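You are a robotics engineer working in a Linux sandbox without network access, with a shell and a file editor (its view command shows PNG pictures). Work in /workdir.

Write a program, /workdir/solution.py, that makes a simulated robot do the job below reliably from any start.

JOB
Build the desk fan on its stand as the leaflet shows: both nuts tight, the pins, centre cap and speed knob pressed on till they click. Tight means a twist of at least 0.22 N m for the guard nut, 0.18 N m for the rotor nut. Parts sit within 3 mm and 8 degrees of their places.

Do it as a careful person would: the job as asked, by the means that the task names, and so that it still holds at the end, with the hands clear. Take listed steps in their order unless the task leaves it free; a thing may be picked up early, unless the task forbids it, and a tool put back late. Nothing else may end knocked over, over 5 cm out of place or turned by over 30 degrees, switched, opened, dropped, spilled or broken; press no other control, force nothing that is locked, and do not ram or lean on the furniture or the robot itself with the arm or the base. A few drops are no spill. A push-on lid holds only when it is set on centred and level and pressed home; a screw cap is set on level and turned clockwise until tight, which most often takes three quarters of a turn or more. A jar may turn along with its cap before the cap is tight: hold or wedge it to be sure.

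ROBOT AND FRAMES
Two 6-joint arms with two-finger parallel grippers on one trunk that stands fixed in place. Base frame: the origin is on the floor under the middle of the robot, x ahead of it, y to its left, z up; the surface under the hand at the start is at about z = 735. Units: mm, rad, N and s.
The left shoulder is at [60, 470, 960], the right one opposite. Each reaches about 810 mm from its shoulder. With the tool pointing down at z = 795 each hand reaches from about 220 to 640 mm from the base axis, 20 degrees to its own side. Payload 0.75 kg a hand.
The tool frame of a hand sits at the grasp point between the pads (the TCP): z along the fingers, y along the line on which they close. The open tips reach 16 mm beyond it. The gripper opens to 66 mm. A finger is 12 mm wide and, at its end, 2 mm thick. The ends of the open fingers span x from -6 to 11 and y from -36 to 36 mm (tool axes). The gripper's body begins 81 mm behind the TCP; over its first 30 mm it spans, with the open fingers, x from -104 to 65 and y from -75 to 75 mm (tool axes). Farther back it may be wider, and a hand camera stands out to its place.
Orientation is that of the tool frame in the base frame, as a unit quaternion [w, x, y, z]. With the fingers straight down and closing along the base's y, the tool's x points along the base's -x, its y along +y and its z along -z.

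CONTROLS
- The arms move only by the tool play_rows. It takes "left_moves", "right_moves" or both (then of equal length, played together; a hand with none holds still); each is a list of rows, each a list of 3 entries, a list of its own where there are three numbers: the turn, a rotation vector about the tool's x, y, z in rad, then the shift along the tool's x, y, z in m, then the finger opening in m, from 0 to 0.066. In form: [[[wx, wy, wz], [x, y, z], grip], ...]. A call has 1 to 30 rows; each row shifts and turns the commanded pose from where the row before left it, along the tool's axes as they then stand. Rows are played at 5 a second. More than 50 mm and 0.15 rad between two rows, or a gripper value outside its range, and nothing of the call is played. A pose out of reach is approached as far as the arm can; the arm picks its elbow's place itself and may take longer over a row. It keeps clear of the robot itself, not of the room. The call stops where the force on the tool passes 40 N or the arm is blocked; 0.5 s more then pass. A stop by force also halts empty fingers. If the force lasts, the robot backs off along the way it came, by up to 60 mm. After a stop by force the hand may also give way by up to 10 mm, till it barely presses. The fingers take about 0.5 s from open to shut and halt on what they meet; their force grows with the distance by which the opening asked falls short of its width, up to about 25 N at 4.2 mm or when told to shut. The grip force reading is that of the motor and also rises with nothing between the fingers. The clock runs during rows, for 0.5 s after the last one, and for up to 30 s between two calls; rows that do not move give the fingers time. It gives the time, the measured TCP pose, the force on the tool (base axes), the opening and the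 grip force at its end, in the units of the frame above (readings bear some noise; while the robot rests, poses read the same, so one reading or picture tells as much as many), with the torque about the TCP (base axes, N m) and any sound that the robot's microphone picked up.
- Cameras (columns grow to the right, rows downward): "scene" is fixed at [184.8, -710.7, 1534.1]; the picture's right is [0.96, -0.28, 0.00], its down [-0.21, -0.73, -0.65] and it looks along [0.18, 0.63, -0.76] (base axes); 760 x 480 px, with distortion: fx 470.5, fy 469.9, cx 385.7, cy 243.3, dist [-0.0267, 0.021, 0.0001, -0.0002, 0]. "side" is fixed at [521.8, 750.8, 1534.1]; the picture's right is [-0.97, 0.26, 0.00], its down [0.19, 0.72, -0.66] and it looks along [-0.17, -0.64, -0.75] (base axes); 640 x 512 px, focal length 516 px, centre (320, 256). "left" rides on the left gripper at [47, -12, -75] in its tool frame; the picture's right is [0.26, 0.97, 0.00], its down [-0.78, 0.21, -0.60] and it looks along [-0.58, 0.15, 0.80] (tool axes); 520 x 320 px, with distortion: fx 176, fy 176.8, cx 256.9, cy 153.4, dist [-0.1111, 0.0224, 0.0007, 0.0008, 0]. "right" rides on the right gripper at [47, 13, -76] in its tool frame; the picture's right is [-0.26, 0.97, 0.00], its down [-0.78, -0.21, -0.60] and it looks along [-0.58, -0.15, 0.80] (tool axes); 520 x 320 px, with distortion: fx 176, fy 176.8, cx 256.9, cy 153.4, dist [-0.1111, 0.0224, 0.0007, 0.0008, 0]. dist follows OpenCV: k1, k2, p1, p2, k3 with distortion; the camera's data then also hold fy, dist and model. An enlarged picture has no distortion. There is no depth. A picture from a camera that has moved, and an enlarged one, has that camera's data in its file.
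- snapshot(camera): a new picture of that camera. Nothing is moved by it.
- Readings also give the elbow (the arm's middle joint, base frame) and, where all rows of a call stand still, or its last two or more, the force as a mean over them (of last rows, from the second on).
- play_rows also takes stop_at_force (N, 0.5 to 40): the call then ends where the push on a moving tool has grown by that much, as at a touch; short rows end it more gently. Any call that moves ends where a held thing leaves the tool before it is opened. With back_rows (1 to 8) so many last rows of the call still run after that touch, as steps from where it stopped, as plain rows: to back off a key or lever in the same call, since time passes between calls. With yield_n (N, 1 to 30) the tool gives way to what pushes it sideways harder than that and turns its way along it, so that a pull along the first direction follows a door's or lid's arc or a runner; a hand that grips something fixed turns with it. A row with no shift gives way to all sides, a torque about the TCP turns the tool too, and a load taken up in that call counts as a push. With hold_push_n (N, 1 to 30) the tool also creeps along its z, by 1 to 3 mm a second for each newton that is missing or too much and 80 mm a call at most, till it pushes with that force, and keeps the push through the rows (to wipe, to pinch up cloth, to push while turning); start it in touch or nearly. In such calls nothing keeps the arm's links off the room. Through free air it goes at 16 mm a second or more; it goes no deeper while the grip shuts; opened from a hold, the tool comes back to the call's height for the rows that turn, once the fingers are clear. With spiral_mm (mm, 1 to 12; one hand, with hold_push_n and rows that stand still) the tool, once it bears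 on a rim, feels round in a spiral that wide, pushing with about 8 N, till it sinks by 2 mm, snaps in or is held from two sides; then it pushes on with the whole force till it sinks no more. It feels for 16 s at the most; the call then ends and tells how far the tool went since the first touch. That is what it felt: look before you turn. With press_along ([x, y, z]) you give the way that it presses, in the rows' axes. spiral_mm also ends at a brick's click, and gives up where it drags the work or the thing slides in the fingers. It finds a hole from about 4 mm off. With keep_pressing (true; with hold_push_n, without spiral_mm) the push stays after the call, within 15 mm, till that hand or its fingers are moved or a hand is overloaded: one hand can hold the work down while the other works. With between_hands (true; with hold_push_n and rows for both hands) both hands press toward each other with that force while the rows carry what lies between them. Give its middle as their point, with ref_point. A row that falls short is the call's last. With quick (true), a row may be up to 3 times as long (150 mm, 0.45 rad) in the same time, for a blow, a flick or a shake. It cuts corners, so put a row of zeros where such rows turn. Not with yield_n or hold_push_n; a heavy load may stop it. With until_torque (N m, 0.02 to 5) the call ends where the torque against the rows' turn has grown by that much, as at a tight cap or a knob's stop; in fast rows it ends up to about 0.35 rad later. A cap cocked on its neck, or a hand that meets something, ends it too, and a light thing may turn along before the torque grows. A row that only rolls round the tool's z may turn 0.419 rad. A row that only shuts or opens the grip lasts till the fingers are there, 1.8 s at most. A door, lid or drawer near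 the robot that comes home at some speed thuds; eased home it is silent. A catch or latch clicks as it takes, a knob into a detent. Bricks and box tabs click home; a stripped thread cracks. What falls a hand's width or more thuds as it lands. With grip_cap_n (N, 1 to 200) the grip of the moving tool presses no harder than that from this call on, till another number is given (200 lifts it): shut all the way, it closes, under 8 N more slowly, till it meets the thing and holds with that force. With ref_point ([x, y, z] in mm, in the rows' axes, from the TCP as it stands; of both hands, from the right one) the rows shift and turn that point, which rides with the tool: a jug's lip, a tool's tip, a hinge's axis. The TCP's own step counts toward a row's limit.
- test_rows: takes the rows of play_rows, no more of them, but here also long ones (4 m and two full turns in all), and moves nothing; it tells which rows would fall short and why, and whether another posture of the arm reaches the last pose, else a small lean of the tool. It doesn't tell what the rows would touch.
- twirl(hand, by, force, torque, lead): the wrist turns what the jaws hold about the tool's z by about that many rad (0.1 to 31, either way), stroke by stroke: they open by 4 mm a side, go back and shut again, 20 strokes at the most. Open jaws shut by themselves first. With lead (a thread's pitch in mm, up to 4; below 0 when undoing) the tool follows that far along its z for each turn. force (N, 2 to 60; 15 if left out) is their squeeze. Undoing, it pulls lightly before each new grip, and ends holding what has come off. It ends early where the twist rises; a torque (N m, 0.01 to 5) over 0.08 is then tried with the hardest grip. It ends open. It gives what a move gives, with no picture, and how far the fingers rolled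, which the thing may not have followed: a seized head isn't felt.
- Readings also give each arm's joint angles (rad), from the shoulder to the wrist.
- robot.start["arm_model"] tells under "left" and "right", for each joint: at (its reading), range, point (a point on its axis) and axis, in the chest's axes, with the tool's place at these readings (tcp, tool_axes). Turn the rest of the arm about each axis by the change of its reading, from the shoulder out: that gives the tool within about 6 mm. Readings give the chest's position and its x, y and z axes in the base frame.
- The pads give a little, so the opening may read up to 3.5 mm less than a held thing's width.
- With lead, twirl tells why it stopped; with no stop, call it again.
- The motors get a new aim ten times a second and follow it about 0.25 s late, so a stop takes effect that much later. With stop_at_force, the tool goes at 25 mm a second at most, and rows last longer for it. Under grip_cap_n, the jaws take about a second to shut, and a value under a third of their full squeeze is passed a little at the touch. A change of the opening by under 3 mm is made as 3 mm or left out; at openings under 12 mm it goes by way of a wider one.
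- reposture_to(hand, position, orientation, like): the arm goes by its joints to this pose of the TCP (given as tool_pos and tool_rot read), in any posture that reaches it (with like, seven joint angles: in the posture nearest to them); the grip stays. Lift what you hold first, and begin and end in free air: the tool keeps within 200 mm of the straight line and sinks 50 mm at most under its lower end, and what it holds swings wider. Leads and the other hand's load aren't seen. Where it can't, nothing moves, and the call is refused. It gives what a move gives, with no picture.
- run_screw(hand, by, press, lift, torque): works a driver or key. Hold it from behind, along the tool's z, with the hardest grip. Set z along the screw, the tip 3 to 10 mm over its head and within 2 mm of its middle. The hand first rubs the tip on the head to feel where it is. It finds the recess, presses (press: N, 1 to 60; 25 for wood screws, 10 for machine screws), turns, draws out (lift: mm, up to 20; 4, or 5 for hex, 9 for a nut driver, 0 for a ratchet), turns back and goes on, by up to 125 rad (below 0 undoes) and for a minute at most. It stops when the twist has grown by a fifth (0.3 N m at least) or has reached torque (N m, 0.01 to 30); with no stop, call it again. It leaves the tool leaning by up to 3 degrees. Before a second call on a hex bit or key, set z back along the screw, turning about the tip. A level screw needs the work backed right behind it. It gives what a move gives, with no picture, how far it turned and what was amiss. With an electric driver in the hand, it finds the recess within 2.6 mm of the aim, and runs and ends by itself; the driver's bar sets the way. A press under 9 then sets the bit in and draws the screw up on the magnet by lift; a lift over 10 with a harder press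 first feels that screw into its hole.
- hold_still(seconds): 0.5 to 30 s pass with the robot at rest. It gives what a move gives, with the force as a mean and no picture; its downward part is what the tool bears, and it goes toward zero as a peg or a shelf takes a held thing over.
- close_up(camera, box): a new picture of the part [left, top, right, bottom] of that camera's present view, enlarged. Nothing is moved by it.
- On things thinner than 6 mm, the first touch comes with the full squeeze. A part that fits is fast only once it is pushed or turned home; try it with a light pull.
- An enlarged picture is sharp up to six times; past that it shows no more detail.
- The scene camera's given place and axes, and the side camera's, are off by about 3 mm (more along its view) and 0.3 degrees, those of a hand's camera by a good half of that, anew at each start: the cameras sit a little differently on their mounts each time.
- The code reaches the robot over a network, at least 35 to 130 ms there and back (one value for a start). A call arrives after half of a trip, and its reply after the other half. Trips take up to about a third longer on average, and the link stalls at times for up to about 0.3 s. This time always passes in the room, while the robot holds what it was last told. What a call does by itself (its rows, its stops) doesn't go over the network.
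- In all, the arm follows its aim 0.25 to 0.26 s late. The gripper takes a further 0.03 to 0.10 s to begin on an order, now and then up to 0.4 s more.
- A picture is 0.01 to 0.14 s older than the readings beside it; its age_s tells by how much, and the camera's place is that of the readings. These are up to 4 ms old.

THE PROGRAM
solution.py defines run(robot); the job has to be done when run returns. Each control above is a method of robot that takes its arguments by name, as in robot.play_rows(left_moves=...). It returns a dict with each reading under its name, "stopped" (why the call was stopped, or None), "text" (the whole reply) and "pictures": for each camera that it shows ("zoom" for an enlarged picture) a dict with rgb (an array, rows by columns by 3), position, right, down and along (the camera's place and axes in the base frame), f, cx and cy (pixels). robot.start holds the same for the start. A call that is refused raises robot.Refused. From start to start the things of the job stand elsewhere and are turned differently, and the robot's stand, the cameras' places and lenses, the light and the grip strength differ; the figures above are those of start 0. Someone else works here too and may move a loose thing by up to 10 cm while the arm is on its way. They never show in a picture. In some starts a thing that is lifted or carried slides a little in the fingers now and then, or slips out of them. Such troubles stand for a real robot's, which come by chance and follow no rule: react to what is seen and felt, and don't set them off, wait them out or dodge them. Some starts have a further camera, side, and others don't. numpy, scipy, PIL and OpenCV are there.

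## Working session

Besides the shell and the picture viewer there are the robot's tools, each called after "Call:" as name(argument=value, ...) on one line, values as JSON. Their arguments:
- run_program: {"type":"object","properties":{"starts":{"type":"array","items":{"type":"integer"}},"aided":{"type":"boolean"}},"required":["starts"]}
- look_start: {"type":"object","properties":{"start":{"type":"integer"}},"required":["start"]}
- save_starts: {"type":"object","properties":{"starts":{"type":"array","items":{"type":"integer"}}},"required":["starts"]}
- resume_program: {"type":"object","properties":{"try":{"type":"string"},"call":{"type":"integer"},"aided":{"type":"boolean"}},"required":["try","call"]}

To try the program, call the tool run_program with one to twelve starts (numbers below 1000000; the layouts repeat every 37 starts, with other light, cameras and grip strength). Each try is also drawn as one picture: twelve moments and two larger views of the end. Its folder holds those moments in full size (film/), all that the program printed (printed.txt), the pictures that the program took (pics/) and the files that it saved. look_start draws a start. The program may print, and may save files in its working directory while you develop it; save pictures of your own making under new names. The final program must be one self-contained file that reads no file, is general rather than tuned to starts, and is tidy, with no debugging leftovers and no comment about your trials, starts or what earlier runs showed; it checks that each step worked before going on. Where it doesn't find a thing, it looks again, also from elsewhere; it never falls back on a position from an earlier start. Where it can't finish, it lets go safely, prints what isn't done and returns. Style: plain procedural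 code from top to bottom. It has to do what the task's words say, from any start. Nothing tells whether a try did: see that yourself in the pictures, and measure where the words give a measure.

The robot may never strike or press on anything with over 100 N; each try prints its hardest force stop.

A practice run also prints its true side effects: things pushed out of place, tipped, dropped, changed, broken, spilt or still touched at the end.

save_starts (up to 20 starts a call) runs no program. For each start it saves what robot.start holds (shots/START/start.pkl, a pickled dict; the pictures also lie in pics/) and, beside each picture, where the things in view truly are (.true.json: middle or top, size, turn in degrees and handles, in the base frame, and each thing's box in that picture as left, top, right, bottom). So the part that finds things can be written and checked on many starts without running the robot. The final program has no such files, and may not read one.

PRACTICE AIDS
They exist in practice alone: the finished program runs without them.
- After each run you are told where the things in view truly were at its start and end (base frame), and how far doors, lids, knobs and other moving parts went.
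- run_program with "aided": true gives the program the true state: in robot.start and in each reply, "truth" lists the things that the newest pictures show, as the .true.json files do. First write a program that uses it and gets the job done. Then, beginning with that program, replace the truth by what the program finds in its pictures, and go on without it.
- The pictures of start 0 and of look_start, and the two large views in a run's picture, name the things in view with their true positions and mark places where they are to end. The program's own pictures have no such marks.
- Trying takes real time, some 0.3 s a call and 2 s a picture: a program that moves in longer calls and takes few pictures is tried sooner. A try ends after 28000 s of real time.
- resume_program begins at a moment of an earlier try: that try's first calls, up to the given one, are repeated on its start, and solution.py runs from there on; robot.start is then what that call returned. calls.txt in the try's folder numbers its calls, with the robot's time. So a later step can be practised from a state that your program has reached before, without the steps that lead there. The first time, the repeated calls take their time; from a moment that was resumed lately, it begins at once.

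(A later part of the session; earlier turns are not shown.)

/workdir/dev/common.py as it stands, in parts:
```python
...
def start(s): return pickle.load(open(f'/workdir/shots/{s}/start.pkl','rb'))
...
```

```bash
cd /workdir && cat dev/src/40_kinematics.py dev/src/60_planning.py
```

```text
# ---------------------------------------------------------------- the arms' geometry

HANDS = ("left", "right")
SIDE = {"left": 1, "right": -1}
SHOULDER = {hand: np.array([60.0, 470.0 * SIDE[hand], 960.0]) for hand in HANDS}
UPPER_ARM, ELBOW_SET, FOREARM, WRIST_TO_TCP = 305.94, np.arctan2(60, 300), 300.0, 200.0
TIP = np.array([3.0, 0.0, 15.0])  # where the fingers pinch, in the tool's frame
NAIL = np.array([7.0, 0.0, 16.0])  # the corner of the shut fingertips
LOWEST = np.array([-3.02, -1.78, 0.28, -3.02, 0.23, -3.02])
HIGHEST = np.array([3.02, 1.19, 3.02, 3.02, 2.12, 3.02])
SAG = np.array([0, -11, 3, 0, -2.5, 0]) / 1000  # a joint's aim less its reading, in the middle of its play
STIFFNESS = np.array([70, 250, 300, 20, 100, 5])  # N m / rad


def play_at(q):
    """How far each joint's aim may stray before friction lets it move; the shoulder's grows with its load."""
    reach = UPPER_ARM * np.sin(q[1] + ELBOW_SET) + FOREARM * np.sin(q[1] + q[2])
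    return np.array([2, 1.7 + 0.026 * abs(reach), 6.4, 3, 3.6, 1.8]) / 1000


def linkage(hand, q):
    """The tool's pose, and a point on each joint's axis with the axis' direction."""
    s = -SIDE[hand]
    base = about_z(s * q[0])
    fore = base @ about_y(q[1] + q[2])
    rolled = fore @ about_z(s * q[3])
    R = rolled @ about_y(q[4]) @ about_z(s * q[5])
    elbow = SHOULDER[hand] + UPPER_ARM * (base @ about_y(q[1] + ELBOW_SET))[:, 2]
    wrist = elbow + FOREARM * fore[:, 2]
    points = np.array([SHOULDER[hand], SHOULDER[hand], elbow, wrist, wrist, wrist])
    axes = np.array([s * base[:, 2], base[:, 1], base[:, 1], s * fore[:, 2], rolled[:, 1], s * R[:, 2]])
    return frame(wrist + WRIST_TO_TCP * R[:, 2], R), points, axes


def tool_at(hand, q):
    return linkage(hand, q)[0]


def jacobian(hand, q, point=None):
    """How each joint nudges a pose at point (the TCP if left out) that rides with the tool."""
    T, points, axes = linkage(hand, q)
    return np.r_[np.cross(axes, (T[:3, 3] if point is None else point) - points).T, axes.T]


def joints_for(hand, T):
    """The joint angles that put the tool at T, or at each of many poses; NaN where the arm is too short."""
    s = -SIDE[hand]
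    x, y, z = np.moveaxis(T[..., :3, 3] - WRIST_TO_TCP * T[..., :3, 2] - SHOULDER[hand], -1, 0)
    cos = (x * x + y * y + z * z - UPPER_ARM ** 2 - FOREARM ** 2) / (2 * UPPER_ARM * FOREARM)
    bend, turn = np.arccos(np.where(abs(cos) <= 1, cos, np.nan)), np.arctan2(y, x)
    lean = np.arctan2(np.hypot(x, y), z) - np.arctan2(FOREARM * np.sin(bend), UPPER_ARM + FOREARM * cos)
    pitch = lean + bend
    along = np.stack([np.sin(pitch) * np.cos(turn), np.sin(pitch) * np.sin(turn), np.cos(pitch)], -1)
    across = np.stack([-np.sin(turn), np.cos(turn), 0 * turn], -1)
    M = np.stack([np.cross(across, along), across, along], -2) @ T[..., :3, :3]
    return np.stack([s * turn, lean - ELBOW_SET, bend + ELBOW_SET, s * np.arctan2(M[..., 1, 2], M[..., 0, 2]),
                     np.arccos(np.clip(M[..., 2, 2], -1, 1)), s * np.arctan2(M[..., 2, 1], -M[..., 2, 0])], -1)


def pointing(p, yaw=0.0, tilt=0.0):
    """A tool pose with the fingers down; at yaw 0 they close along y, and tilt swings them toward +x."""
    return frame(p, about_z(yaw) @ about_y(PI - tilt))


def read_pose(reply, hand):
    w, x, y, z = reply[hand + "_tool_rot"]
    return frame(reply[hand + "_tool_pos"], Rotation.from_quat([x, y, z, w]).as_matrix())


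def read_joints(reply, hand):
    return np.delete(np.array(reply[hand + "_joint angles"], float), 2)


def row_between(A, B, opening):
    step = inv(A) @ B
    return [rotvec(step).tolist(), (step[:3, 3] / 1000).tolist(), float(np.clip(opening, 0, 66)) / 1000]


def finger_corners(opening, side):
    sections = ((16, -1.2, 8.4, -0.2, 2), (-20, -13.4, 15.8, 2.9, 16), (-42, -27, 26, 4.5, 24), (-81, -27, 26, 5, 24))
    return np.array([(x, side * (opening / 2 + y), z) for z, x0, x1, y0, y1 in sections
                     for x in (x0, x1) for y in (y0, y1)])


def finger_shape(opening):
    """The fingers as their own camera sees them: two solids, and the outline of their tips."""
    shape = new_shape()
    for side in (-1, 1):
        planes = np.unique(ConvexHull(finger_corners(opening, side)).equations.round(6), axis=0)
        shape["blocks"].append(planes * [1, 1, 1, -1])
        line = np.array([(15.76, 15.7, -20), (8.38, 0.22, 16.16), (-1.13, -0.3, 14.73), (-15.07, 3.44, -25)])
        line = (line + (0, opening / 2, 0)) * (1, side, 1)
        add_edges(shape, line[:-1], line[1:])
    return shape


# ---------------------------------------------------------------- planning grips and ways

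# kind: the width between the fingers, the height of the fingertips on the part, and the gap at each open finger
GRIPS = {"stand": (32, 101, 8), "knob": (26, 6, 7), "rear guard": (4, 34, 8), "guard nut": (50, 7.5, 7),
         "spacer": (20, 4, 7), "hub": (52, 8, 7), "blade": (11, 18, 6), "cover": (52, 7, 7),
         "rotor nut": (28, 7.5, 7), "front guard": (44, 50.5, 8), "pin": (13, 4.2, 6), "cap": (38, 3.5, 7)}
TILTS = (0, 15, 28, 38, 47)
# on a lying pin: the fingers' turn from square across it, their roll about it, their place along it, and the width
LYING_GRIPS = ((0, 0, 7, 13), (0, -11, 7, 13), (0, 11, 7, 13), (90, 0, -1, 25), (-22, 0, 6, 16), (22, 0, 6, 16),
               (-70, 0, -1, 25), (70, 0, -1, 25))
LYING_TILTS = (-36, -28, -18, -9, 0, 9, 18, 28, 36, 45)
RELAY = 1.5  # what it costs to put a part down on its way and take it anew


def tips_at(p, yaw, tilt):
    """The tool's pose with the lower corner of its fingertips at the height of p."""
    return pointing(np.add(p, (0, 0, 4 * abs(np.sin(tilt)))), yaw, tilt) @ frame(-TIP)


def platform():
    shape = new_shape()
    add_block(shape, rectangle(-100, 182, -600, 600, SHOULDER["left"][2] - 228), (0, 0, 100))
    return shape


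def robot_body(hand):
    """The robot's platform, the arm's own foot, and the place where the other arm is parked."""
    shape, (x, y, z) = platform(), SHOULDER[hand]
    add_disc(shape, z - 128, z - 50, 110, x=x, y=y)
    add_disc(shape, z - 50, z + 50, 62, x=x, y=y)
    add_block(shape, rectangle(-50, 150, -y * 0.25, -y, JOB.table + 240), (0, 0, 330))
    return shape


def hand_balls(opening):
    """Balls (place and radius) that fill the hand, and points along the edges of the fingers' backs."""
    balls = [(x, side * (opening / 2 + y), z, r) for side in (-1, 1)
             for z, x0, x1, y, r in ((15, 0, 7.5, 1, 1), (9, -1.5, 8, 2.3, 2), (1, -3, 8.5, 4.3, 3),
                                     (-9, -5, 9, 6.8, 4.7), (-22, -7, 10, 10, 7), (-42, -17, 16, 14, 10),
                                     (-65, -17, 16, 14, 10))
             for x in (x0, (x0 + x1) / 2, x1)]
    for corners in (finger_corners(opening, side) for side in (-1, 1)):
        balls += [(*point, 0) for k in (1, 3) for point in np.linspace(corners[k], corners[k + 4], 10)[2:]]
    balls += [(x, y, -97, 17) for x in (-16, 16) for y in (-60, -30, 0, 30, 60)]
    balls += [(50, y, -84, 16) for y in (-12, 12)] + [(x, y, -103, 22) for x in (-84, -50) for y in (-8, 8)]
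    balls += [(-88, 0, -135, 28), (-45, 0, -135, 28), (0, 0, -135, 42), (0, 0, -185, 38)]
    return np.array(balls, float)


def distances(shape, points):
    """How far each point lies from the shape's solids."""
    t, out = shape["tubes"], np.full(len(points), 1e3)
    if len(t):
        axis, length = unit(t[:, 3:6] - t[:, :3]), norm(t[:, 3:6] - t[:, :3], axis=1)
        along = points @ axis.T - (t[:, :3] * axis).sum(1)
        square = (points ** 2).sum(1)[:, None] - 2 * points @ t[:, :3].T + (t[:, :3] ** 2).sum(1) - along ** 2
        radius = np.sqrt(np.maximum(square, 0))
        across = np.maximum(radius - t[:, 6:8].max(1), np.where(t[:, 8] > 0, t[:, 8] - radius, -1e3))
        beyond = np.maximum(-along, along - length)
        outside = np.hypot(np.maximum(across, 0), np.maximum(beyond, 0))
        out = (outside + np.minimum(np.maximum(across, beyond), 0)).min(1)
    for planes in shape["blocks"]:
        out = np.minimum(out, (points @ planes[:, :3].T - planes[:, 3]).max(1))
    return out


def standing(*left_out):
    """The pairs of shape and pose of all things in the room."""
    return [(shape_of(name), where(name)) for name in parts() if name not in left_out] + JOB.walls


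def when_pressing(things):
    """The aim of a hand that presses lies well below the hand, and it too has to keep clear of the platform."""
    return things + [(platform(), upright(z=30))]


def obstacles(hand, things):
    """What the hand must keep clear of: each thing's shape, the inverse of its pose, and its size."""
    return [(shape, inv(X), norm(shape["edges"][:, :3], axis=1).max())
            for shape, X in things + [(robot_body(hand), np.eye(4))]]


def room_around(balls, things, enough=30.0):
    """Each ball's distance to the nearest thing, as far as it is less than enough."""
    room = np.full(len(balls), enough)
    for shape, back, size in things:
        points = apply(back, balls[:, :3])
        near = norm(points, axis=1) < size + balls[:, 3] + enough
        if near.any():
            room[near] = np.minimum(room[near], distances(shape, points[near]) - balls[near, 3])
    return room


def forearm_balls(hand, q):
    _, points, _ = linkage(hand, q)
    return np.c_[np.linspace(points[3], points[2], 6), np.full(6, 40.0)]


def arm_cost(hand, T, rise):
    """How awkward it is for the arm to come down by rise mm to each tool pose; infinite where it cannot."""
    low, high = joints_to(hand, T), joints_to(hand, raised(T, rise))
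    elbow = np.minimum(low[..., 2], high[..., 2])
    roll = np.maximum(abs(low), abs(high))[..., [3, 5]].max(-1)
    cost = (12 * np.maximum(0.95 - elbow, 0) ** 2 + 4 * np.maximum(0.6 - low[..., 4], 0)
            + 20 * np.maximum(low[..., 1] - 1.1, 0) + 8 * np.maximum(roll - 2.5, 0)
            + 0.1 * abs(low[..., 5]) + 2 * np.arccos(np.clip(-T[..., 2, 2], -1, 1)) ** 2)
    return np.where(np.isnan(cost), np.inf, cost)


def crowding(hand, T, opening, things, rise):
    """How tight it is for the hand to come down by rise mm to T with its fingers so far open."""
    balls = hand_balls(opening)
    wanted = np.clip(2 + 0.12 * (15 - balls[:, 2]), 2, 14)
    balls[:, :3] = apply(T, balls[:, :3])
    swept = [balls + (0, 0, z, 0) for z in np.linspace(0, rise, 4)]
    room = room_around(np.concatenate(swept + [forearm_balls(hand, joints_to(hand, T))]), things)
    beside = room[:4 * len(balls)].reshape(4, -1).min(0)
    beside = np.minimum(beside, balls[:, 2] - balls[:, 3] - JOB.table + 2 * (balls[:, 3] < 2.5))
    share = np.r_[beside / wanted, room[4 * len(balls):] / 15]
    least = np.r_[np.where(wanted < 7, 0.2, 0.5), np.full(6, 0.5)]
    return np.inf if (share < least).any() else 3 * max(1.6 - share.min(), 0) ** 2


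def grips_on(kind, X):
    """The tool poses, in the part's frame, that hold it as it stands or lies at X, and the widths that they meet."""
    width, height, _ = GRIPS[kind]
    tilts, turns = np.array(TILTS) * DEG, np.arange(24) * PI / 12
    if has_fallen(kind, X):  # square across it
        x, y, z = apply(X, (0, 0, height))
        grips = [inv(X) @ tips_at((x, y, max(z - 4, JOB.table + 3)), turn, tilt) for turn in turns for tilt in tilts]
        grips = [(G, width) for G in grips if abs(G[2, 1]) < 0.3 and (kind in ROUND or abs(G[0, 1]) > 0.85)]
    elif lean_of(X) > 45 * DEG:
        heading, grips = np.arctan2(-X[1, 2], -X[0, 2]), []
        for (turn, roll, along, width), flip, tilt in itertools.product(LYING_GRIPS, (0, PI), LYING_TILTS):
            T = tips_at((*apply(X, (0, 0, along))[:2], JOB.table + 3), heading + turn * DEG + flip, tilt * DEG)
            grips.append((upright(yaw=roll * DEG) @ inv(X) @ T, width))
    elif kind == "blade":
        grips = [(tips_at((0, 0, height), k * PI / 2, tilt), (width, 6.4)[k % 2]) for k in range(4) for tilt in tilts]
    elif kind == "rear guard":
        grips = [(upright(yaw=turn) @ tips_at((89, 0, height), side * PI / 2, tilt), width)
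                 for turn in turns[np.isin(np.arange(24) % 6, (0, 1, 5))] for side in (-1, 1) for tilt in tilts]
    else:
        centred = frame((2.5 * (kind in TIGHT), 0, 0))  # a nut's axis has to be that of the wrist
        grips = [(tips_at((0, 0, height), turn, tilt) @ centred, width) for turn in turns for tilt in tilts]
    return np.array([T for T, _ in grips]), np.array([w for _, w in grips], float)


def is_leaning(grips):
    """Whether the hand leans from the part's axis by more than a few degrees."""
    return grips[..., 2, 2] > -np.cos(5 * DEG)


def holding_costs(poses, grips, openings, things, rise, head_start=0.0, span=np.inf):
    """The cost of each hand, pose of the part and grip. Only those are worked out that, with their head start,
    come within span of the best; the others count as infinite."""
    tools, known, things = poses[:, None] @ grips, {}, [obstacles(hand, things) for hand in HANDS]
    cost = np.array([arm_cost(hand, tools, rise) for hand in HANDS])
    for hand, T in JOB.tried:
        cost[HANDS.index(hand)] += 1.5 * (norm((tools - T)[..., :3, :] * [300, 300, 300, 1], axis=(-2, -1)) < 90)
    total, best, out = cost + head_start, np.inf, np.full(cost.shape, np.inf)
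    for h, p, g in zip(*np.unravel_index(np.argsort(total, None), total.shape)):
        if total[h, p, g] >= best + span:
            break
        key = (h, openings[g], *np.round(tools[p, g, :3].ravel(), 1))
        if key not in known:
            known[key] = crowding(HANDS[h], tools[p, g], openings[g], things[h], rise)
        out[h, p, g] = cost[h, p, g] + known[key]
        best = min(best, total[h, p, g] + known[key])
    return out


def taking_costs(name, things):
    """The grips on the part, their widths, the openings for them, and the cost of each hand and grip."""
    kind, X = NODES[name]["kind"], where(name)
    grips, widths = grips_on(kind, X)
    openings = np.minimum(widths + 2 * GRIPS[kind][2], 66)
    return grips, widths, openings, holding_costs(X[None], grips, openings, things + [(shape_of(name), X)], 35)


def easiest_grip(name, onward):
    """The best way to take the part; onward gives what else each hand and grip will cost."""
    grips, widths, openings, taking = taking_costs(name, standing(name))
    cost = taking + onward(grips)
    if cost.min() == np.inf:
        raise Trouble(f"no way to take hold of the {name}")
    h, _, g = np.unravel_index(cost.argmin(), cost.shape)
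    return {"hand": HANDS[h], "grip": grips[g], "width": widths[g], "opening": openings[g]}


def easiest_approach(name, X, point, opening):
    """The hand, and its pose in the frame X on the part, with which this point of the tool is best brought there."""
    poses = np.array([pointing((0, 0, 0), turn * PI / 12, tilt * DEG) @ frame(np.negative(point))
                      for turn in range(24) for tilt in TILTS])
    cost = holding_costs(X[None], poses, np.full(len(poses), opening), when_pressing(standing(name)), 20)
    cost += np.array([[[0.7 * is_parked(hand)]] for hand in HANDS])
    if cost.min() == np.inf:
        raise Trouble(f"no way to get at the {name}")
    h, _, g = np.unravel_index(cost.argmin(), cost.shape)
    say("PLAN approach", HANDS[h], "cost %.2f" % cost.min(), np.arccos(-poses[g][2, 2]) / DEG)  # dev
    return HANDS[h], poses[g]


def footprint(shape, X):
    """The outline of a thing on the table's map."""
    return cv2.convexHull(np.int32(apply(X, shape["edges"][:, :3])[:, 1::-1] - CORNER[::-1]))


def free_spots(name, X):
    """Poses in which the part could rest on the table the way it does at X, and what each adds to the cost."""
    free = JOB.ground.copy()
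    for shape, Y in standing(name) + JOB.planned:
        cv2.fillConvexPoly(free, footprint(shape, Y), 0)
    (v, u), radius = cv2.minEnclosingCircle(footprint(shape_of(name), X))
    middle = np.r_[CORNER + (u, v), 0]
    room = cv2.distanceTransform(free, cv2.DIST_L2, 3)[::25, ::25] - radius
    places, room = np.c_[GRID[::25, ::25][room > 14], np.zeros((room > 14).sum())], room[room > 14]
    turns = np.array([upright(yaw=k * PI / 6) @ moved(X, -middle) for k in range(12)])
    detour = 0.001 * norm((places - where(name)[:3, 3])[:, :2], axis=1) + 0.02 * np.maximum(40 - room, 0)
    return (frame(places)[:, None] @ turns).reshape(-1, 4, 4), np.repeat(detour, len(turns))


def plan(name, goals, rise, straight=False, aside=False, relay=RELAY):
    """The easiest way to take the part to one of the goals, or to a spot on the table if it is easier to go on
    from there (with aside, in any case). With straight, a grip along its axis is wanted at the goal."""
    others = standing(name)
    grips, widths, openings, taking = taking_costs(name, others)
    askew = np.arcsin(np.minimum(abs(grips[:, 2, 1]), 1))
    taking += askew + 5 * np.sin(2 * askew)
    unfit = np.where(askew > 0.1, np.inf, 2 * RELAY * (straight & is_leaning(grips)))
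    putting = holding_costs(goals, grips, widths + 8, [] if aside else when_pressing(others), rise, unfit, 6) + unfit

    def best_of(total, poses, final):
        h, p, g = np.unravel_index(total.argmin(), total.shape)
        return {"cost": total.min(), "hand": HANDS[h], "grip": grips[g], "width": widths[g], "opening": openings[g],
                "goal": poses[p], "index": p, "final": final}

    best, onward = best_of(taking + putting + (np.inf if aside else 0), goals, True), putting.min(1, keepdims=True)
    if best["cost"] <= taking.min() + onward.min() + relay:
        return best
    spots, detour = free_spots(name, NODES[name]["rest"])
    reach = np.hstack([[arm_cost(hand, some[:, None] @ grips, 35) for hand in HANDS]
                       for some in np.array_split(spots, 50)])
    for onward in (onward, onward.min(2, keepdims=True), onward.min(0, keepdims=True)):  # or any grip, or either hand
        least = (taking + reach).min((0, 2)) + (reach + onward).min((0, 2)) + detour + relay
        for k in np.argsort(least)[:400]:
            if least[k] + 0.3 >= best["cost"]:
                break
            spot = spots[k:k + 1]
            second = (holding_costs(spot, grips, openings, others + JOB.planned, 35, onward, 0) + onward).min()
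            first = holding_costs(spot, grips, openings, others, 35, taking + second, 0) + taking
            best = min(best, best_of(first + second + detour[k] + relay, spot, False), key=lambda way: way["cost"])
        if best["cost"] < np.inf:
            break
    return best


def held_by(hand):
    return next((name for name in parts() if NODES[name]["parent"] == hand), None)


def way_is_clear(hand, path, opening, things, margin):
    balls, load = hand_balls(opening), held_by(hand)
    if load:
        points = apply(NODES[load]["pose"], skin_of(shape_of(load)))
        balls = np.r_[balls, np.c_[points, np.zeros(len(points))]]
    for a, b in zip(path, path[1:]):
        swept = []
        for q in np.linspace(a, b, 2 + int(norm(b - a) / 0.04)):
            swept += [np.c_[apply(true_tool(hand, q), balls[:, :3]), balls[:, 3]], forearm_balls(hand, q)]
        swept = np.concatenate(swept)
        if min(room_around(swept, things).min(), (swept[:, 2] - swept[:, 3]).min() - JOB.table) < margin:
            return False
    return True


def skin_of(shape):
    """Some points spread over the shape."""
    edges = shape["edges"]
    total = np.cumsum(norm(edges[:, :3] - edges[:, 3:6], axis=1) + 1e-6)
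    marks = np.linspace(0, total[-1], 120, endpoint=False)
    index = np.searchsorted(total, marks)
    share = ((total[index] - marks) / np.diff(total, prepend=0)[index])[:, None]
    return edges[index, :3] * share + edges[index, 3:6] * (1 - share)


def column(hand, T, rise):
    """Joint readings from T up by rise. Where the arm gets too short, the tool leans toward it or the column ends."""
    path, toward = [], unit(np.cross((0, 0, 1), SHOULDER[hand] - T[:3, 3]))
    for z in np.linspace(0, rise, 1 + int(np.ceil(rise / 25))):
        leaning = [nudged(T, np.r_[0, 0, z, lean * DEG * toward]) for lean in range(1 + int(z / 4))]
        q = joints_to(hand, np.array(leaning), 0.06 * (z < 30))
        if not np.isnan(q).all():
            path.append(q[np.nanargmax(np.minimum(q[:, 2], 0.65))])
        elif path:
            break
    return path


def travel(hand, T, opening=None):
    """Goes up, across and down to T, as low as is clear."""
    start, things = where(hand), obstacles(hand, standing(held_by(hand)))
    widest = max(ARMS[hand]["opening"], opening or 0)
    path_through(hand, [T])
    if norm(gap(start, T) * [1, 1, 0, 60, 60, 60]) < 14:
        return slide_to(hand, T, 12, opening, rest=1)
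    home = joints_to(hand, pointing((350, 290 * SIDE[hand], JOB.table + 330), -0.55 * SIDE[hand], 20 * DEG))
    roomy = [(38, []), (25, [])] if held_by(hand) in GUARDS else []  # a guard may droop in the fingers
    for margin, via in roomy + list(itertools.product((14, 5), ([], [home]))):
        for level in np.arange(min(start[2, 3], T[2, 3]), JOB.table + 380, 20):
            rising = [ARMS[hand]["q"]] + column(hand, start, max(level - start[2, 3], 0))[1:]
            sinking = column(hand, T, max(level - T[2, 3], 0))[::-1]
            if way_is_clear(hand, rising[-1:] + via + sinking[:1], widest, things, margin):
                return follow(hand, rising[1:] + via + sinking, opening, rest=1)
    raise Trouble(f"no clear way for the {hand} arm")


def swung(hand, radius, heading):
    """A tool pose high over the table, so far from the shoulder and turned so far outward."""
    shoulder = upright(*SHOULDER[hand][:2], JOB.table, heading * SIDE[hand])
    return shoulder @ pointing((radius, 0, 260))


def parking(hand):
    """The arm is folded over the robot's own stand, or turned outward if it hides less of the table from there."""
    poses, eye = [swung(hand, 230, heading) for heading in (-PI / 2, PI / 4)], CAMERAS["scene"]["pose"][:3, 3]
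    table = np.mgrid[230:620:30, -450:451:30, JOB.table:JOB.table + 1].reshape(3, -1).T
    inward, outward = (hidden(arm_shape(hand, joints_for(hand, T)), table, eye).mean() for T in poses)
    return poses[int(inward > outward + 0.1)]


def is_parked(hand):
    return norm(gap(where(hand), parking(hand))[:3]) < 40


def park(hand):
    if not is_parked(hand):
        travel(hand, parking(hand))


def other_hand(hand):
    return HANDS[1 - HANDS.index(hand)]
```

```bash
cd /workdir && RUN=057 dev/V 48 3 620 60 56 57 68 69 71; ls runs/057_start48/film | head -20
```

```text
00_0s.png
01_52s.png
02_107s.png
03_227s.png
04_413s.png
05_631s.png
06_874s.png
07_1079s.png
08_1336s.png
09_1829s.png
10_2264s.png
11_2719s.png
```

View /workdir/view/a.png

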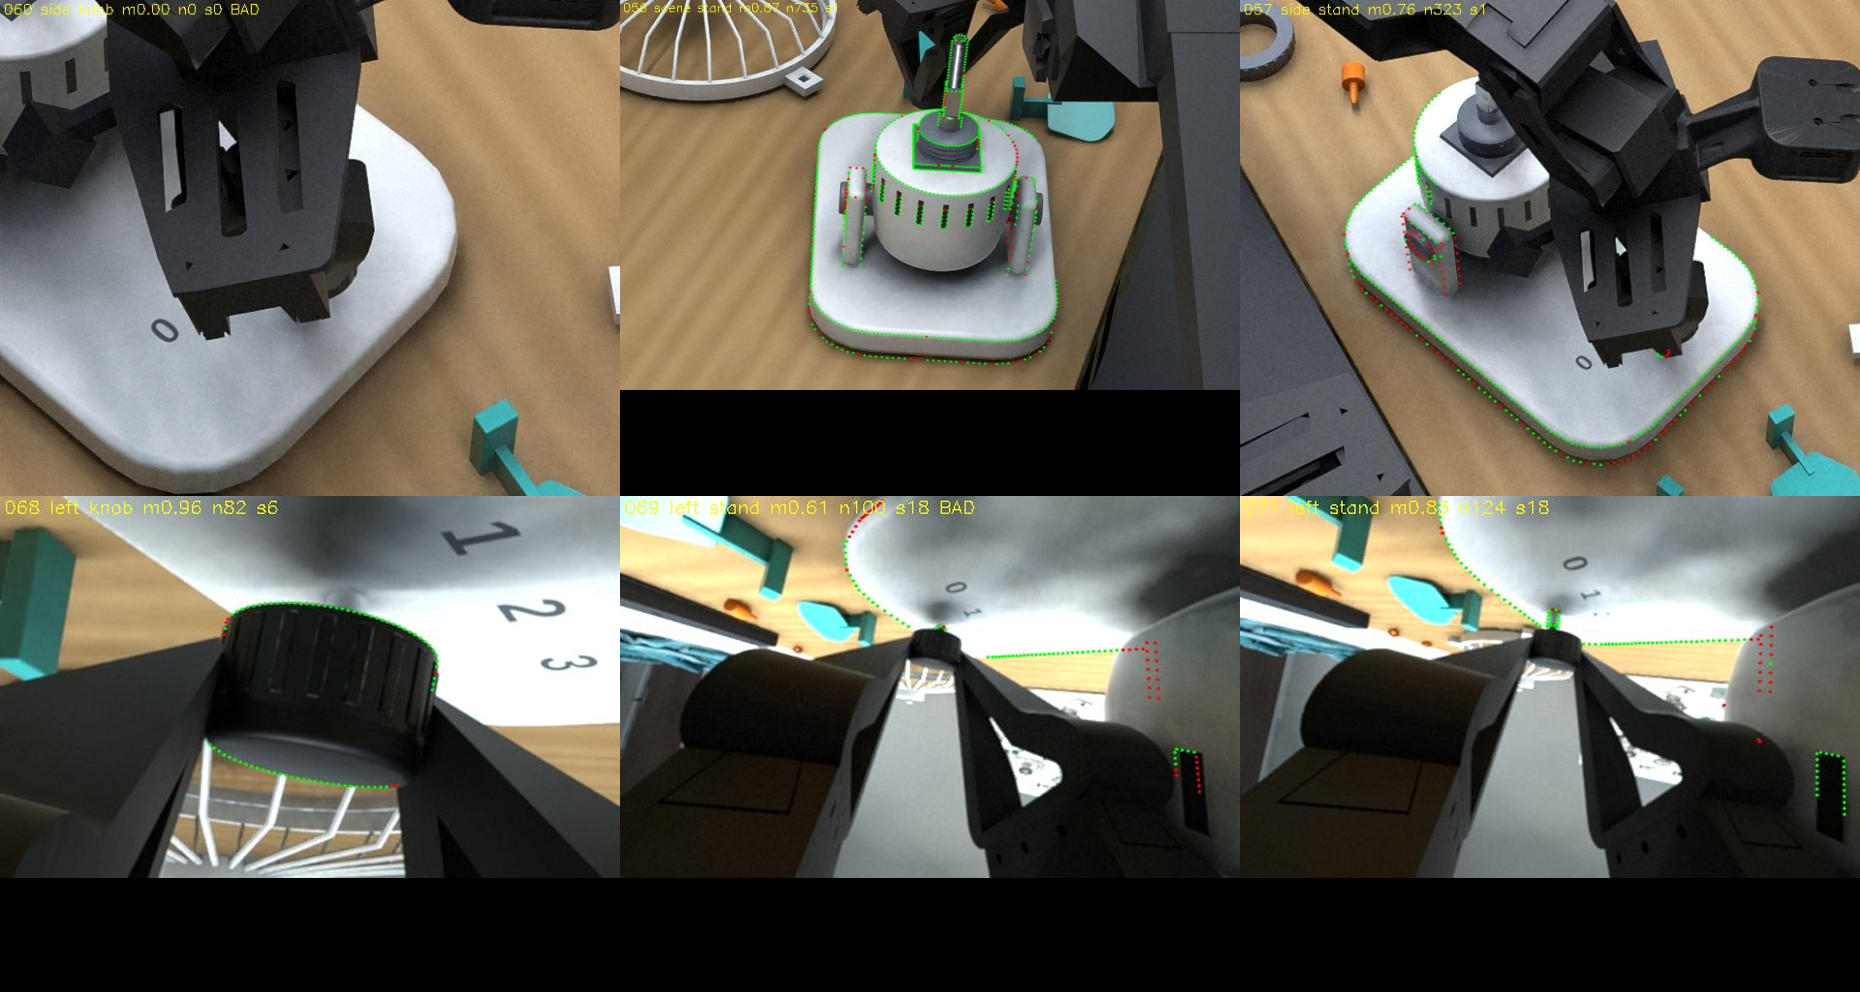

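```bash
cd /workdir && sed -n '/===== knob/,/===== rear guard/p' runs/057_start48/log.txt | cut -c1-330 | sed -n 70,125p; grep -n "hardest\|side effect" -r runs/057_start48/*.txt | head
```

```text
 348.9 c239   see 080 scene stand m0.89 n740 s6  [ 3.4  1.5 -0.2] [-0.1 -0.1 -1.4]
 348.9 c240   see 081 side stand m0.88 n758 s2  [ 0.6  1.4 -1.7] [ 0.1  0.  -0. ]
 348.9 c241   see 082 scene rear guard m0.94 n723 s0  [-0.1  0.2  0.2] [-0. -0. -0.]
 348.9 c242   see 083 scene front guard m0.89 n623 s2  [-0.4  1.1  0.5] [-0. -0.  0.]
 348.9 c243   see 084 scene cover m0.96 n172 s0  [-0.  -0.   0.1] [-0.2 -0.1  3.2]
 348.9 c244   see 085 scene blade 1 m0.97 n196 s0  [ 0.2 -0.8 -0.7] [-0.1 -0.1  0.1]
 348.9 c245   see 086 scene blade 2 m0.83 n125 s0  [-0.3  0.8  0.6] [-0.1  0.   0.1]
 348.9 c246   see 087 scene blade 3 m0.85 n204 s1  [ 0.7 -0.3 -0.4] [-0.1 -0.2  0.3]
 348.9 c247   see 088 scene blade 4 m0.86 n210 s0  [0.1 0.3 0.3] [-0.1  0.  -0.1]
 348.9 c248   see 089 scene cap m0.92 n120 s0  [-0.2  0.6  1.7] [-0.   0.1  0.6]
 348.9 c249   see 090 scene hub m0.97 n352 s0  [-0.2  0.4  0.5] [-0.1 -0.1  0. ]
 348.9 c250   see 091 scene guard nut m0.96 n193 s0  [ 0.3 -1.1 -1. ] [-0.  -0.  -0.3]
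 348.9 c251   see 092 scene rotor nut m0.96 n73 s0  [ 0.3 -0.9 -1.3] [ 0.1  0.1 -0.9]
 348.9 c252   see 093 scene knob m1.00 n42 s1  [ 1.4 -2.6 -1.7] [ 0.1  0.1 -0.4]
 348.9 c253   see 094 scene spacer m1.00 n81 s0  [ 0.5 -1.9 -2.1] [-0.2 -0.1 -1.9]
 348.9 c254   see 095 scene pin 1 m0.80 n45 s1  [ 0.3 -2.7 -3.2] [-0.3  0.2  0.4]
 348.9 c255   see 096 scene pin 2 m0.77 n36 s1  [0.3 0.  0.1] [-0.4 -1.6  1.4]
 348.9 c256   see 097 scene pin 3 m0.94 n33 s0  [ 1.2 -4.4 -2.8] [ 1.1  0.7 -1.5]
 348.9 c257   see 098 scene pin 4 m0.86 n29 s1  [ 0.8 -4.2 -1.1] [-0.9 -0.  -2.3]
 348.9 c257 GONE []
 348.9 c257 SITE [343.2  -10.28] 17 -> [343.2  -10.28] 17 cost [15.02 15.02 15.02] [0.09]
 348.9 c257 PLAN knob left cost 6.49 False [550. -14. 735.] tilt [38. 38.]
 390.0 c259   see 099 left knob m0.82 n71 s1  [-0.2 -0.  -1.2] [-0.3  0.   1.2]
 391.7 c261   see 100 left knob m0.96 n71 s0  [-0.1 -0.3 -0.3] [-0.2  0.1  0.2]
 394.9 c263 grip knob 24.8 [-0.22  0.82 -0.58]
 396.5 c265   see 101 left knob m0.97 n72 s1  [ 0.4 -1.  -0.1] [-1.1  0.2 -0.2]
 399.1 c267   see 102 left knob m0.95 n78 s0  [ 0.3 -0.2 -0.2] [-0.3 -0.2  0.2]
 402.4 c269 lowered [ 0.29 -1.2  -0.61]
 407.0 c273   see 103 left knob m0.90 n71 s1  [ 0.7  0.2 -0.8] [-0.1 -0.1  0. ]
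 407.0 c273 PLAN knob right cost 1.19 True [ 375. -118.  755.] tilt [28. 28.]
 415.6 c275   < play_rows stopped in row 12 (right hand): the force on the tool passed its limit at 40 N (the readings are from after the stop); the commanded pose is now the measured one []
 415.6 c275 TROUBLE the right arm was stopped: stopped in row 12 (right hand): the force on the tool passed its limit at 40 N (the readings are from after the stop); the commanded pose is now the measured one
 424.5 c282   see 104 scene stand m0.88 n747 s19  [ 3.7  2.  -0.4] [-0.1 -0.1 -1.6]
 424.5 c283   see 105 side stand m0.87 n757 s2  [ 0.6  1.4 -1.6] [ 0.1  0.  -0.1]
 424.5 c284   see 106 scene rear guard m0.94 n722 s0  [-0.2  0.3  0.3] [-0. -0. -0.]
 424.5 c285   see 107 scene front guard m0.89 n622 s1  [-0.5  1.2  0.7] [-0. -0. -0.]
 424.5 c286   see 108 scene cover m0.95 n173 s0  [-0.1  0.2  0.3] [-0.2 -0.1 -0. ]
 424.5 c287   see 109 scene blade 1 m0.97 n196 s0  [ 0.2 -1.1 -0.8] [-0.1 -0.1 -0. ]
 424.5 c288   see 110 scene blade 2 m0.84 n132 s0  [-0.2  0.8  0.6] [-0.1 -0.  -0. ]
 424.5 c289   see 111 scene blade 3 m0.83 n204 s1  [ 0.2 -0.3 -0.4] [-0.1 -0.2  0.2]
 424.5 c290   see 112 scene blade 4 m0.88 n210 s0  [-0.1  0.4  0.4] [-0.1  0.  -0.1]
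 424.5 c291   see 113 scene cap m0.93 n120 s0  [-0.4  0.8  1.8] [-0.   0.1  0.5]
 424.5 c292   see 114 scene hub m0.97 n352 s0  [-0.2  0.5  0.6] [-0.1 -0.1 -0. ]
 424.5 c293   see 115 scene guard nut m0.96 n193 s0  [ 0.1 -0.8 -0.9] [-0.  -0.  -0.2]
 424.5 c294   see 116 scene rotor nut m0.96 n73 s0  [ 0.2 -0.9 -1.3] [ 0.   0.2 -0.8]
 424.5 c295   see 117 scene knob m1.00 n38 s0  [ 1.4 -1.9 -1.9] [ 0.   0.  -0.3]
 424.5 c296   see 118 scene spacer m0.98 n82 s0  [ 0.5 -1.8 -2.3] [-0.2 -0.1 -0.9]
 424.5 c297   see 119 scene pin 1 m0.78 n46 s0  [ 0.7 -2.9 -3.1] [-0.2  0.2  0.3]
 424.5 c298   see 120 scene pin 2 m0.80 n36 s0  [ 0.2 -1.  -0.6] [-0.2 -0.6  0.6]
 424.5 c299   see 121 scene pin 3 m0.91 n33 s0  [ 1.2 -4.7 -2.8] [ 0.7  0.2 -0. ]
 424.5 c300   see 122 scene pin 4 m0.89 n28 s0  [ 0.5 -1.7 -1. ] [-0.4 -0.5 -0.7]
 424.5 c300 GONE []
 424.5 c300 PLAN knob right cost 1.20 True [ 376. -116.  755.] tilt [28. 28.]
 435.8 c302   see 123 right knob m0.31 n71 s40 BAD [ 24.6 -41.8   0.5] [ 0.  -0.   5.2]
 435.8 c303   see 124 right knob m0.20 n60 s13 BAD [ 7.5 -0.4  2.3] [ 0.   0.1 -0.2]
 435.8 c304 SEARCH knob right old m0.07 n65 best m0.40 n20 [ 56.09 -26.9   14.83] lean 89
```

```bash
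cd /workdir && grep -l "passed its limit" runs/04[3-9]_*/log.txt runs/05[0-7]_*/log.txt | while read f; do echo "$f $(grep -c 'passed its limit' $f)"; done; grep -c "passed its limit" runs/056_*/calls.txt runs/052_*/calls.txt | grep -v ":0"
```

```text
runs/043_start12/log.txt 2
runs/043_start165/log.txt 2
runs/043_start19/log.txt 1
runs/043_start202/log.txt 2
runs/047_start93/log.txt 1
runs/050_start20/log.txt 1
runs/054_start239/log.txt 1
runs/057_start48/log.txt 4
```

View /workdir/runs/057_start48/film/04_413s.png

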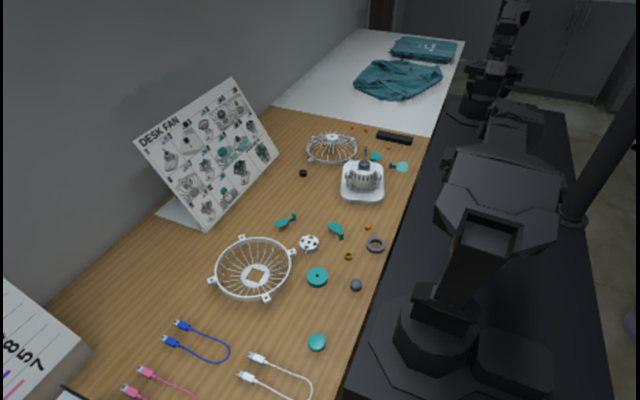

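```bash
cd /workdir && sed -n 270,284p runs/057_start48/calls.txt | cut -c1-400; for f in 043_start12 043_start165 043_start19 043_start202 047_start93 050_start20 054_start239; do echo == $f; grep -B3 -A1 "passed its limit" runs/$f/log.txt | grep -v " see " | cut -c1-170; done
```

```text
270 403.6 s play_rows
271 405.8 s play_rows
272 407.0 s play_rows
273 407.1 s close_up
274 412.6 s play_rows
275 415.6 s play_rows
276 416.6 s play_rows
277 418.1 s play_rows
278 419.1 s play_rows
279 420.4 s play_rows
280 421.9 s play_rows
281 424.5 s play_rows
282 424.6 s close_up
283 425.1 s close_up
284 425.5 s close_up
== 043_start12
1350.6 c1511 PLAN pin 4 right cost 10.36 False [ 324. -164.  741.] tilt [18. 18.]
1371.4 c1518   < play_rows stopped in row 1 (right hand): the force on the tool passed its limit at 41 N (the readings are from after the stop); the commanded pose is now
1371.4 c1518 TROUBLE the right arm was stopped: stopped in row 1 (right hand): the force on the tool passed its limit at 41 N (the readings are from after the stop); the 
== 043_start165
1298.6 c1330 PLAN pin 2 right cost 11.57 False [ 301. -264.  741.] tilt [18. 18.]
1334.8 c1337   < play_rows stopped in row 1 (right hand): the force on the tool passed its limit at 50 N (the readings are from after the stop); the commanded pose is now
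1334.8 c1337 TROUBLE the right arm was stopped: stopped in row 1 (right hand): the force on the tool passed its limit at 50 N (the readings are from after the stop); the 
== 043_start19
 229.9 c207 grip blade 4 5.8 [-1.2   1.44 -0.87]
 241.2 c216   < play_rows stopped in row 1 (left hand): the force on the tool passed its limit at 40 N (the readings are from after the stop); the commanded pose is now t
== 043_start202
1313.3 c1457 PLAN pin 4 right cost 13.05 False [ 325. -164.  741.] tilt [18. 18.]
1343.3 c1464   < play_rows stopped in row 1 (right hand): the force on the tool passed its limit at 40 N (the readings are from after the stop); the commanded pose is now
1343.3 c1464 TROUBLE the right arm was stopped: stopped in row 1 (right hand): the force on the tool passed its limit at 40 N (the readings are from after the stop); the 
== 047_start93
 132.0 c130 grip spacer 17.7 [ 1.59  0.29 -0.55]
 142.6 c138   < play_rows stopped in row 1 (left hand): the force on the tool passed its limit at 40 N (the readings are from after the stop); the commanded pose is now t
== 050_start20
 268.8 c272 lined up True guard nut rel [  0.09   0.09 112.92] [-0.2  0.2 15.2]
 270.6 c273 pushed guard nut rel [  1.36   3.2  107.35] [ 0.5 -0.5 15.1]
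 271.7 c274 bear 4 [-3.5  4.8  7.8] [-0.   -0.05  0.03]
 279.8 c275   < play_rows stopped in row 5 (left hand): the force on the tool passed its limit at 40 N (the readings are from after the stop); the commanded pose is now t
 279.8 c275 spiral guard nut rel [ 0.37 -1.12 98.25] [-0.3 -1.3 15.9]
== 054_start239
1359.6 c1441 PLAN pin 3 right cost 15.13 False [ 325. -164.  741.] tilt [14. 15.]
1385.9 c1449   < play_rows stopped in row 1 (right hand): the force on the tool passed its limit at 40 N (the readings are from after the stop); the commanded pose is now
1387.3 c1450 grip pin 3 11.4 [-1.61 -0.58 -0.09]
```

```bash
cd /workdir && cat > solution.py <<'EOF'
def run(robot):
    print(robot.start["text"])
    robot.snapshot(camera="scene")
    robot.snapshot(camera="side")
    robot.snapshot(camera="right")
EOF
```

```text
(no output)
```

Call:
resume_program(try="057_start48", call=275)

```text
start 48: the program ran to its end; ended at 416 s after 3 calls; force stops 3, the hardest at 40 N; side effects: df base is still touched; picture: runs/058_start48/film.png
truly, at the start (base frame, mm): fan stand middle [493.0, 45.0, 818.0], turned -98.0 degrees; rear guard middle [481.0, 404.0, 757.0], turned 3.0 degrees; brass spacer middle [288.0, 260.0, 740.0], turned 60.0 degrees; rotor hub middle [398.0, 265.0, 744.0], turned -86.0 degrees; fan blade middle [299.0, 94.0, 748.0], turned 62.0 degrees; fan blade middle [291.0, 7.0, 748.0], turned -10.0 degrees; fan blade middle [260.0, -167.0, 748.0], turned -162.0 degrees; fan blade middle [349.0, -186.0, 748.0], turned -90.0 degrees; hub cover middle [335.0, 353.0, 742.0], turned 173.0 degrees; front guard middle [510.0, -182.0, 768.0], turned -161.0 degrees; guard nut middle [233.0, 197.0, 741.0], turned 167.0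 degrees; rotor nut middle [240.0, 339.0, 745.0], turned 138.0 degrees; guard pin middle [494.0, -363.0, 742.0], turned 104.0 degrees; guard pin middle [329.0, -274.0, 742.0], turned 160.0 degrees; guard pin middle [434.0, -351.0, 742.0], turned -51.0 degrees; guard pin middle [220.0, 32.0, 742.0], turned 92.0 degrees
truly, at the end (base frame, mm): fan stand middle [352.0, -40.0, 818.0], turned 15.0 degrees; rear guard middle [481.0, 404.0, 757.0], turned 3.0 degrees; brass spacer middle [288.0, 260.0, 740.0], turned 60.0 degrees; rotor hub middle [398.0, 265.0, 744.0], turned -86.0 degrees; fan blade middle [498.0, 211.0, 748.0], turned 61.0 degrees; fan blade middle [346.0, 186.0, 748.0], turned -40.0 degrees; fan blade middle [260.0, -167.0, 748.0], turned -162.0 degrees; fan blade middle [349.0, -186.0, 748.0], turned -90.0 degrees; hub cover middle [335.0, 353.0, 742.0], turned 173.0 degrees; front guard middle [510.0, -182.0, 768.0], turned -161.0 degrees; guard nut middle [233.0, 197.0, 741.0], turned 167.0 degrees; rotor nut middle [240.0, 339.0, 745.0], turned 138.0 degrees; guard pin middle [494.0, -363.0, 742.0], turned 104.0 degrees; guard pin middle [329.0, -274.0, 742.0], turned 160.0 degrees; guard pin middle [434.0, -351.0, 742.0], turned -51.0 degrees; guard pin middle [269.0, 138.0, 742.0], turned 151.0 degrees
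time: 415.6
left_tool_pos: [59.7, 246.1, 994.9]
left_tool_rot: [0.005, 0.69, 0.724, 0.012]
left_force: [0.8, 2.2, 0.4]
left_torque: [0.0, 0.06, 0.01]
left_grip_width: 34.8
left_gripper_force: 0.1
left_joint angles: [1.593, -0.417, 0.0, 2.203, -0.024, 1.368, 0.073]
left_elbow: [61.9, 536.8, 1258.1]
right_tool_pos: [328.9, -1.6, 909.9]
right_tool_rot: [0.115, -0.462, 0.877, 0.067]
right_force: [6.3, 10.4, -2.1]
right_torque: [0.15, -0.12, -0.01]
right_grip_width: 40.1
right_gripper_force: 0.3
right_joint angles: [1.054, 0.518, 0.0, 1.351, -0.014, 1.005, 0.087]
right_elbow: [159.2, -296.1, 1191.0]
right joints allow a turn about the tool's z of: [2.967, -3.142]
chest position: [0.1, 0.1, 960.1]
chest axes: [[1.0, 0.0, 0.0], [0.0, 1.0, 0.0], [0.0, 0.0, 1.0]]
stops so far: 3, the hardest at 40 N
stopped in row 12 (right hand): the force on the tool passed its limit at 40 N (the readings are from after the stop); the commanded pose is now the measured one
```

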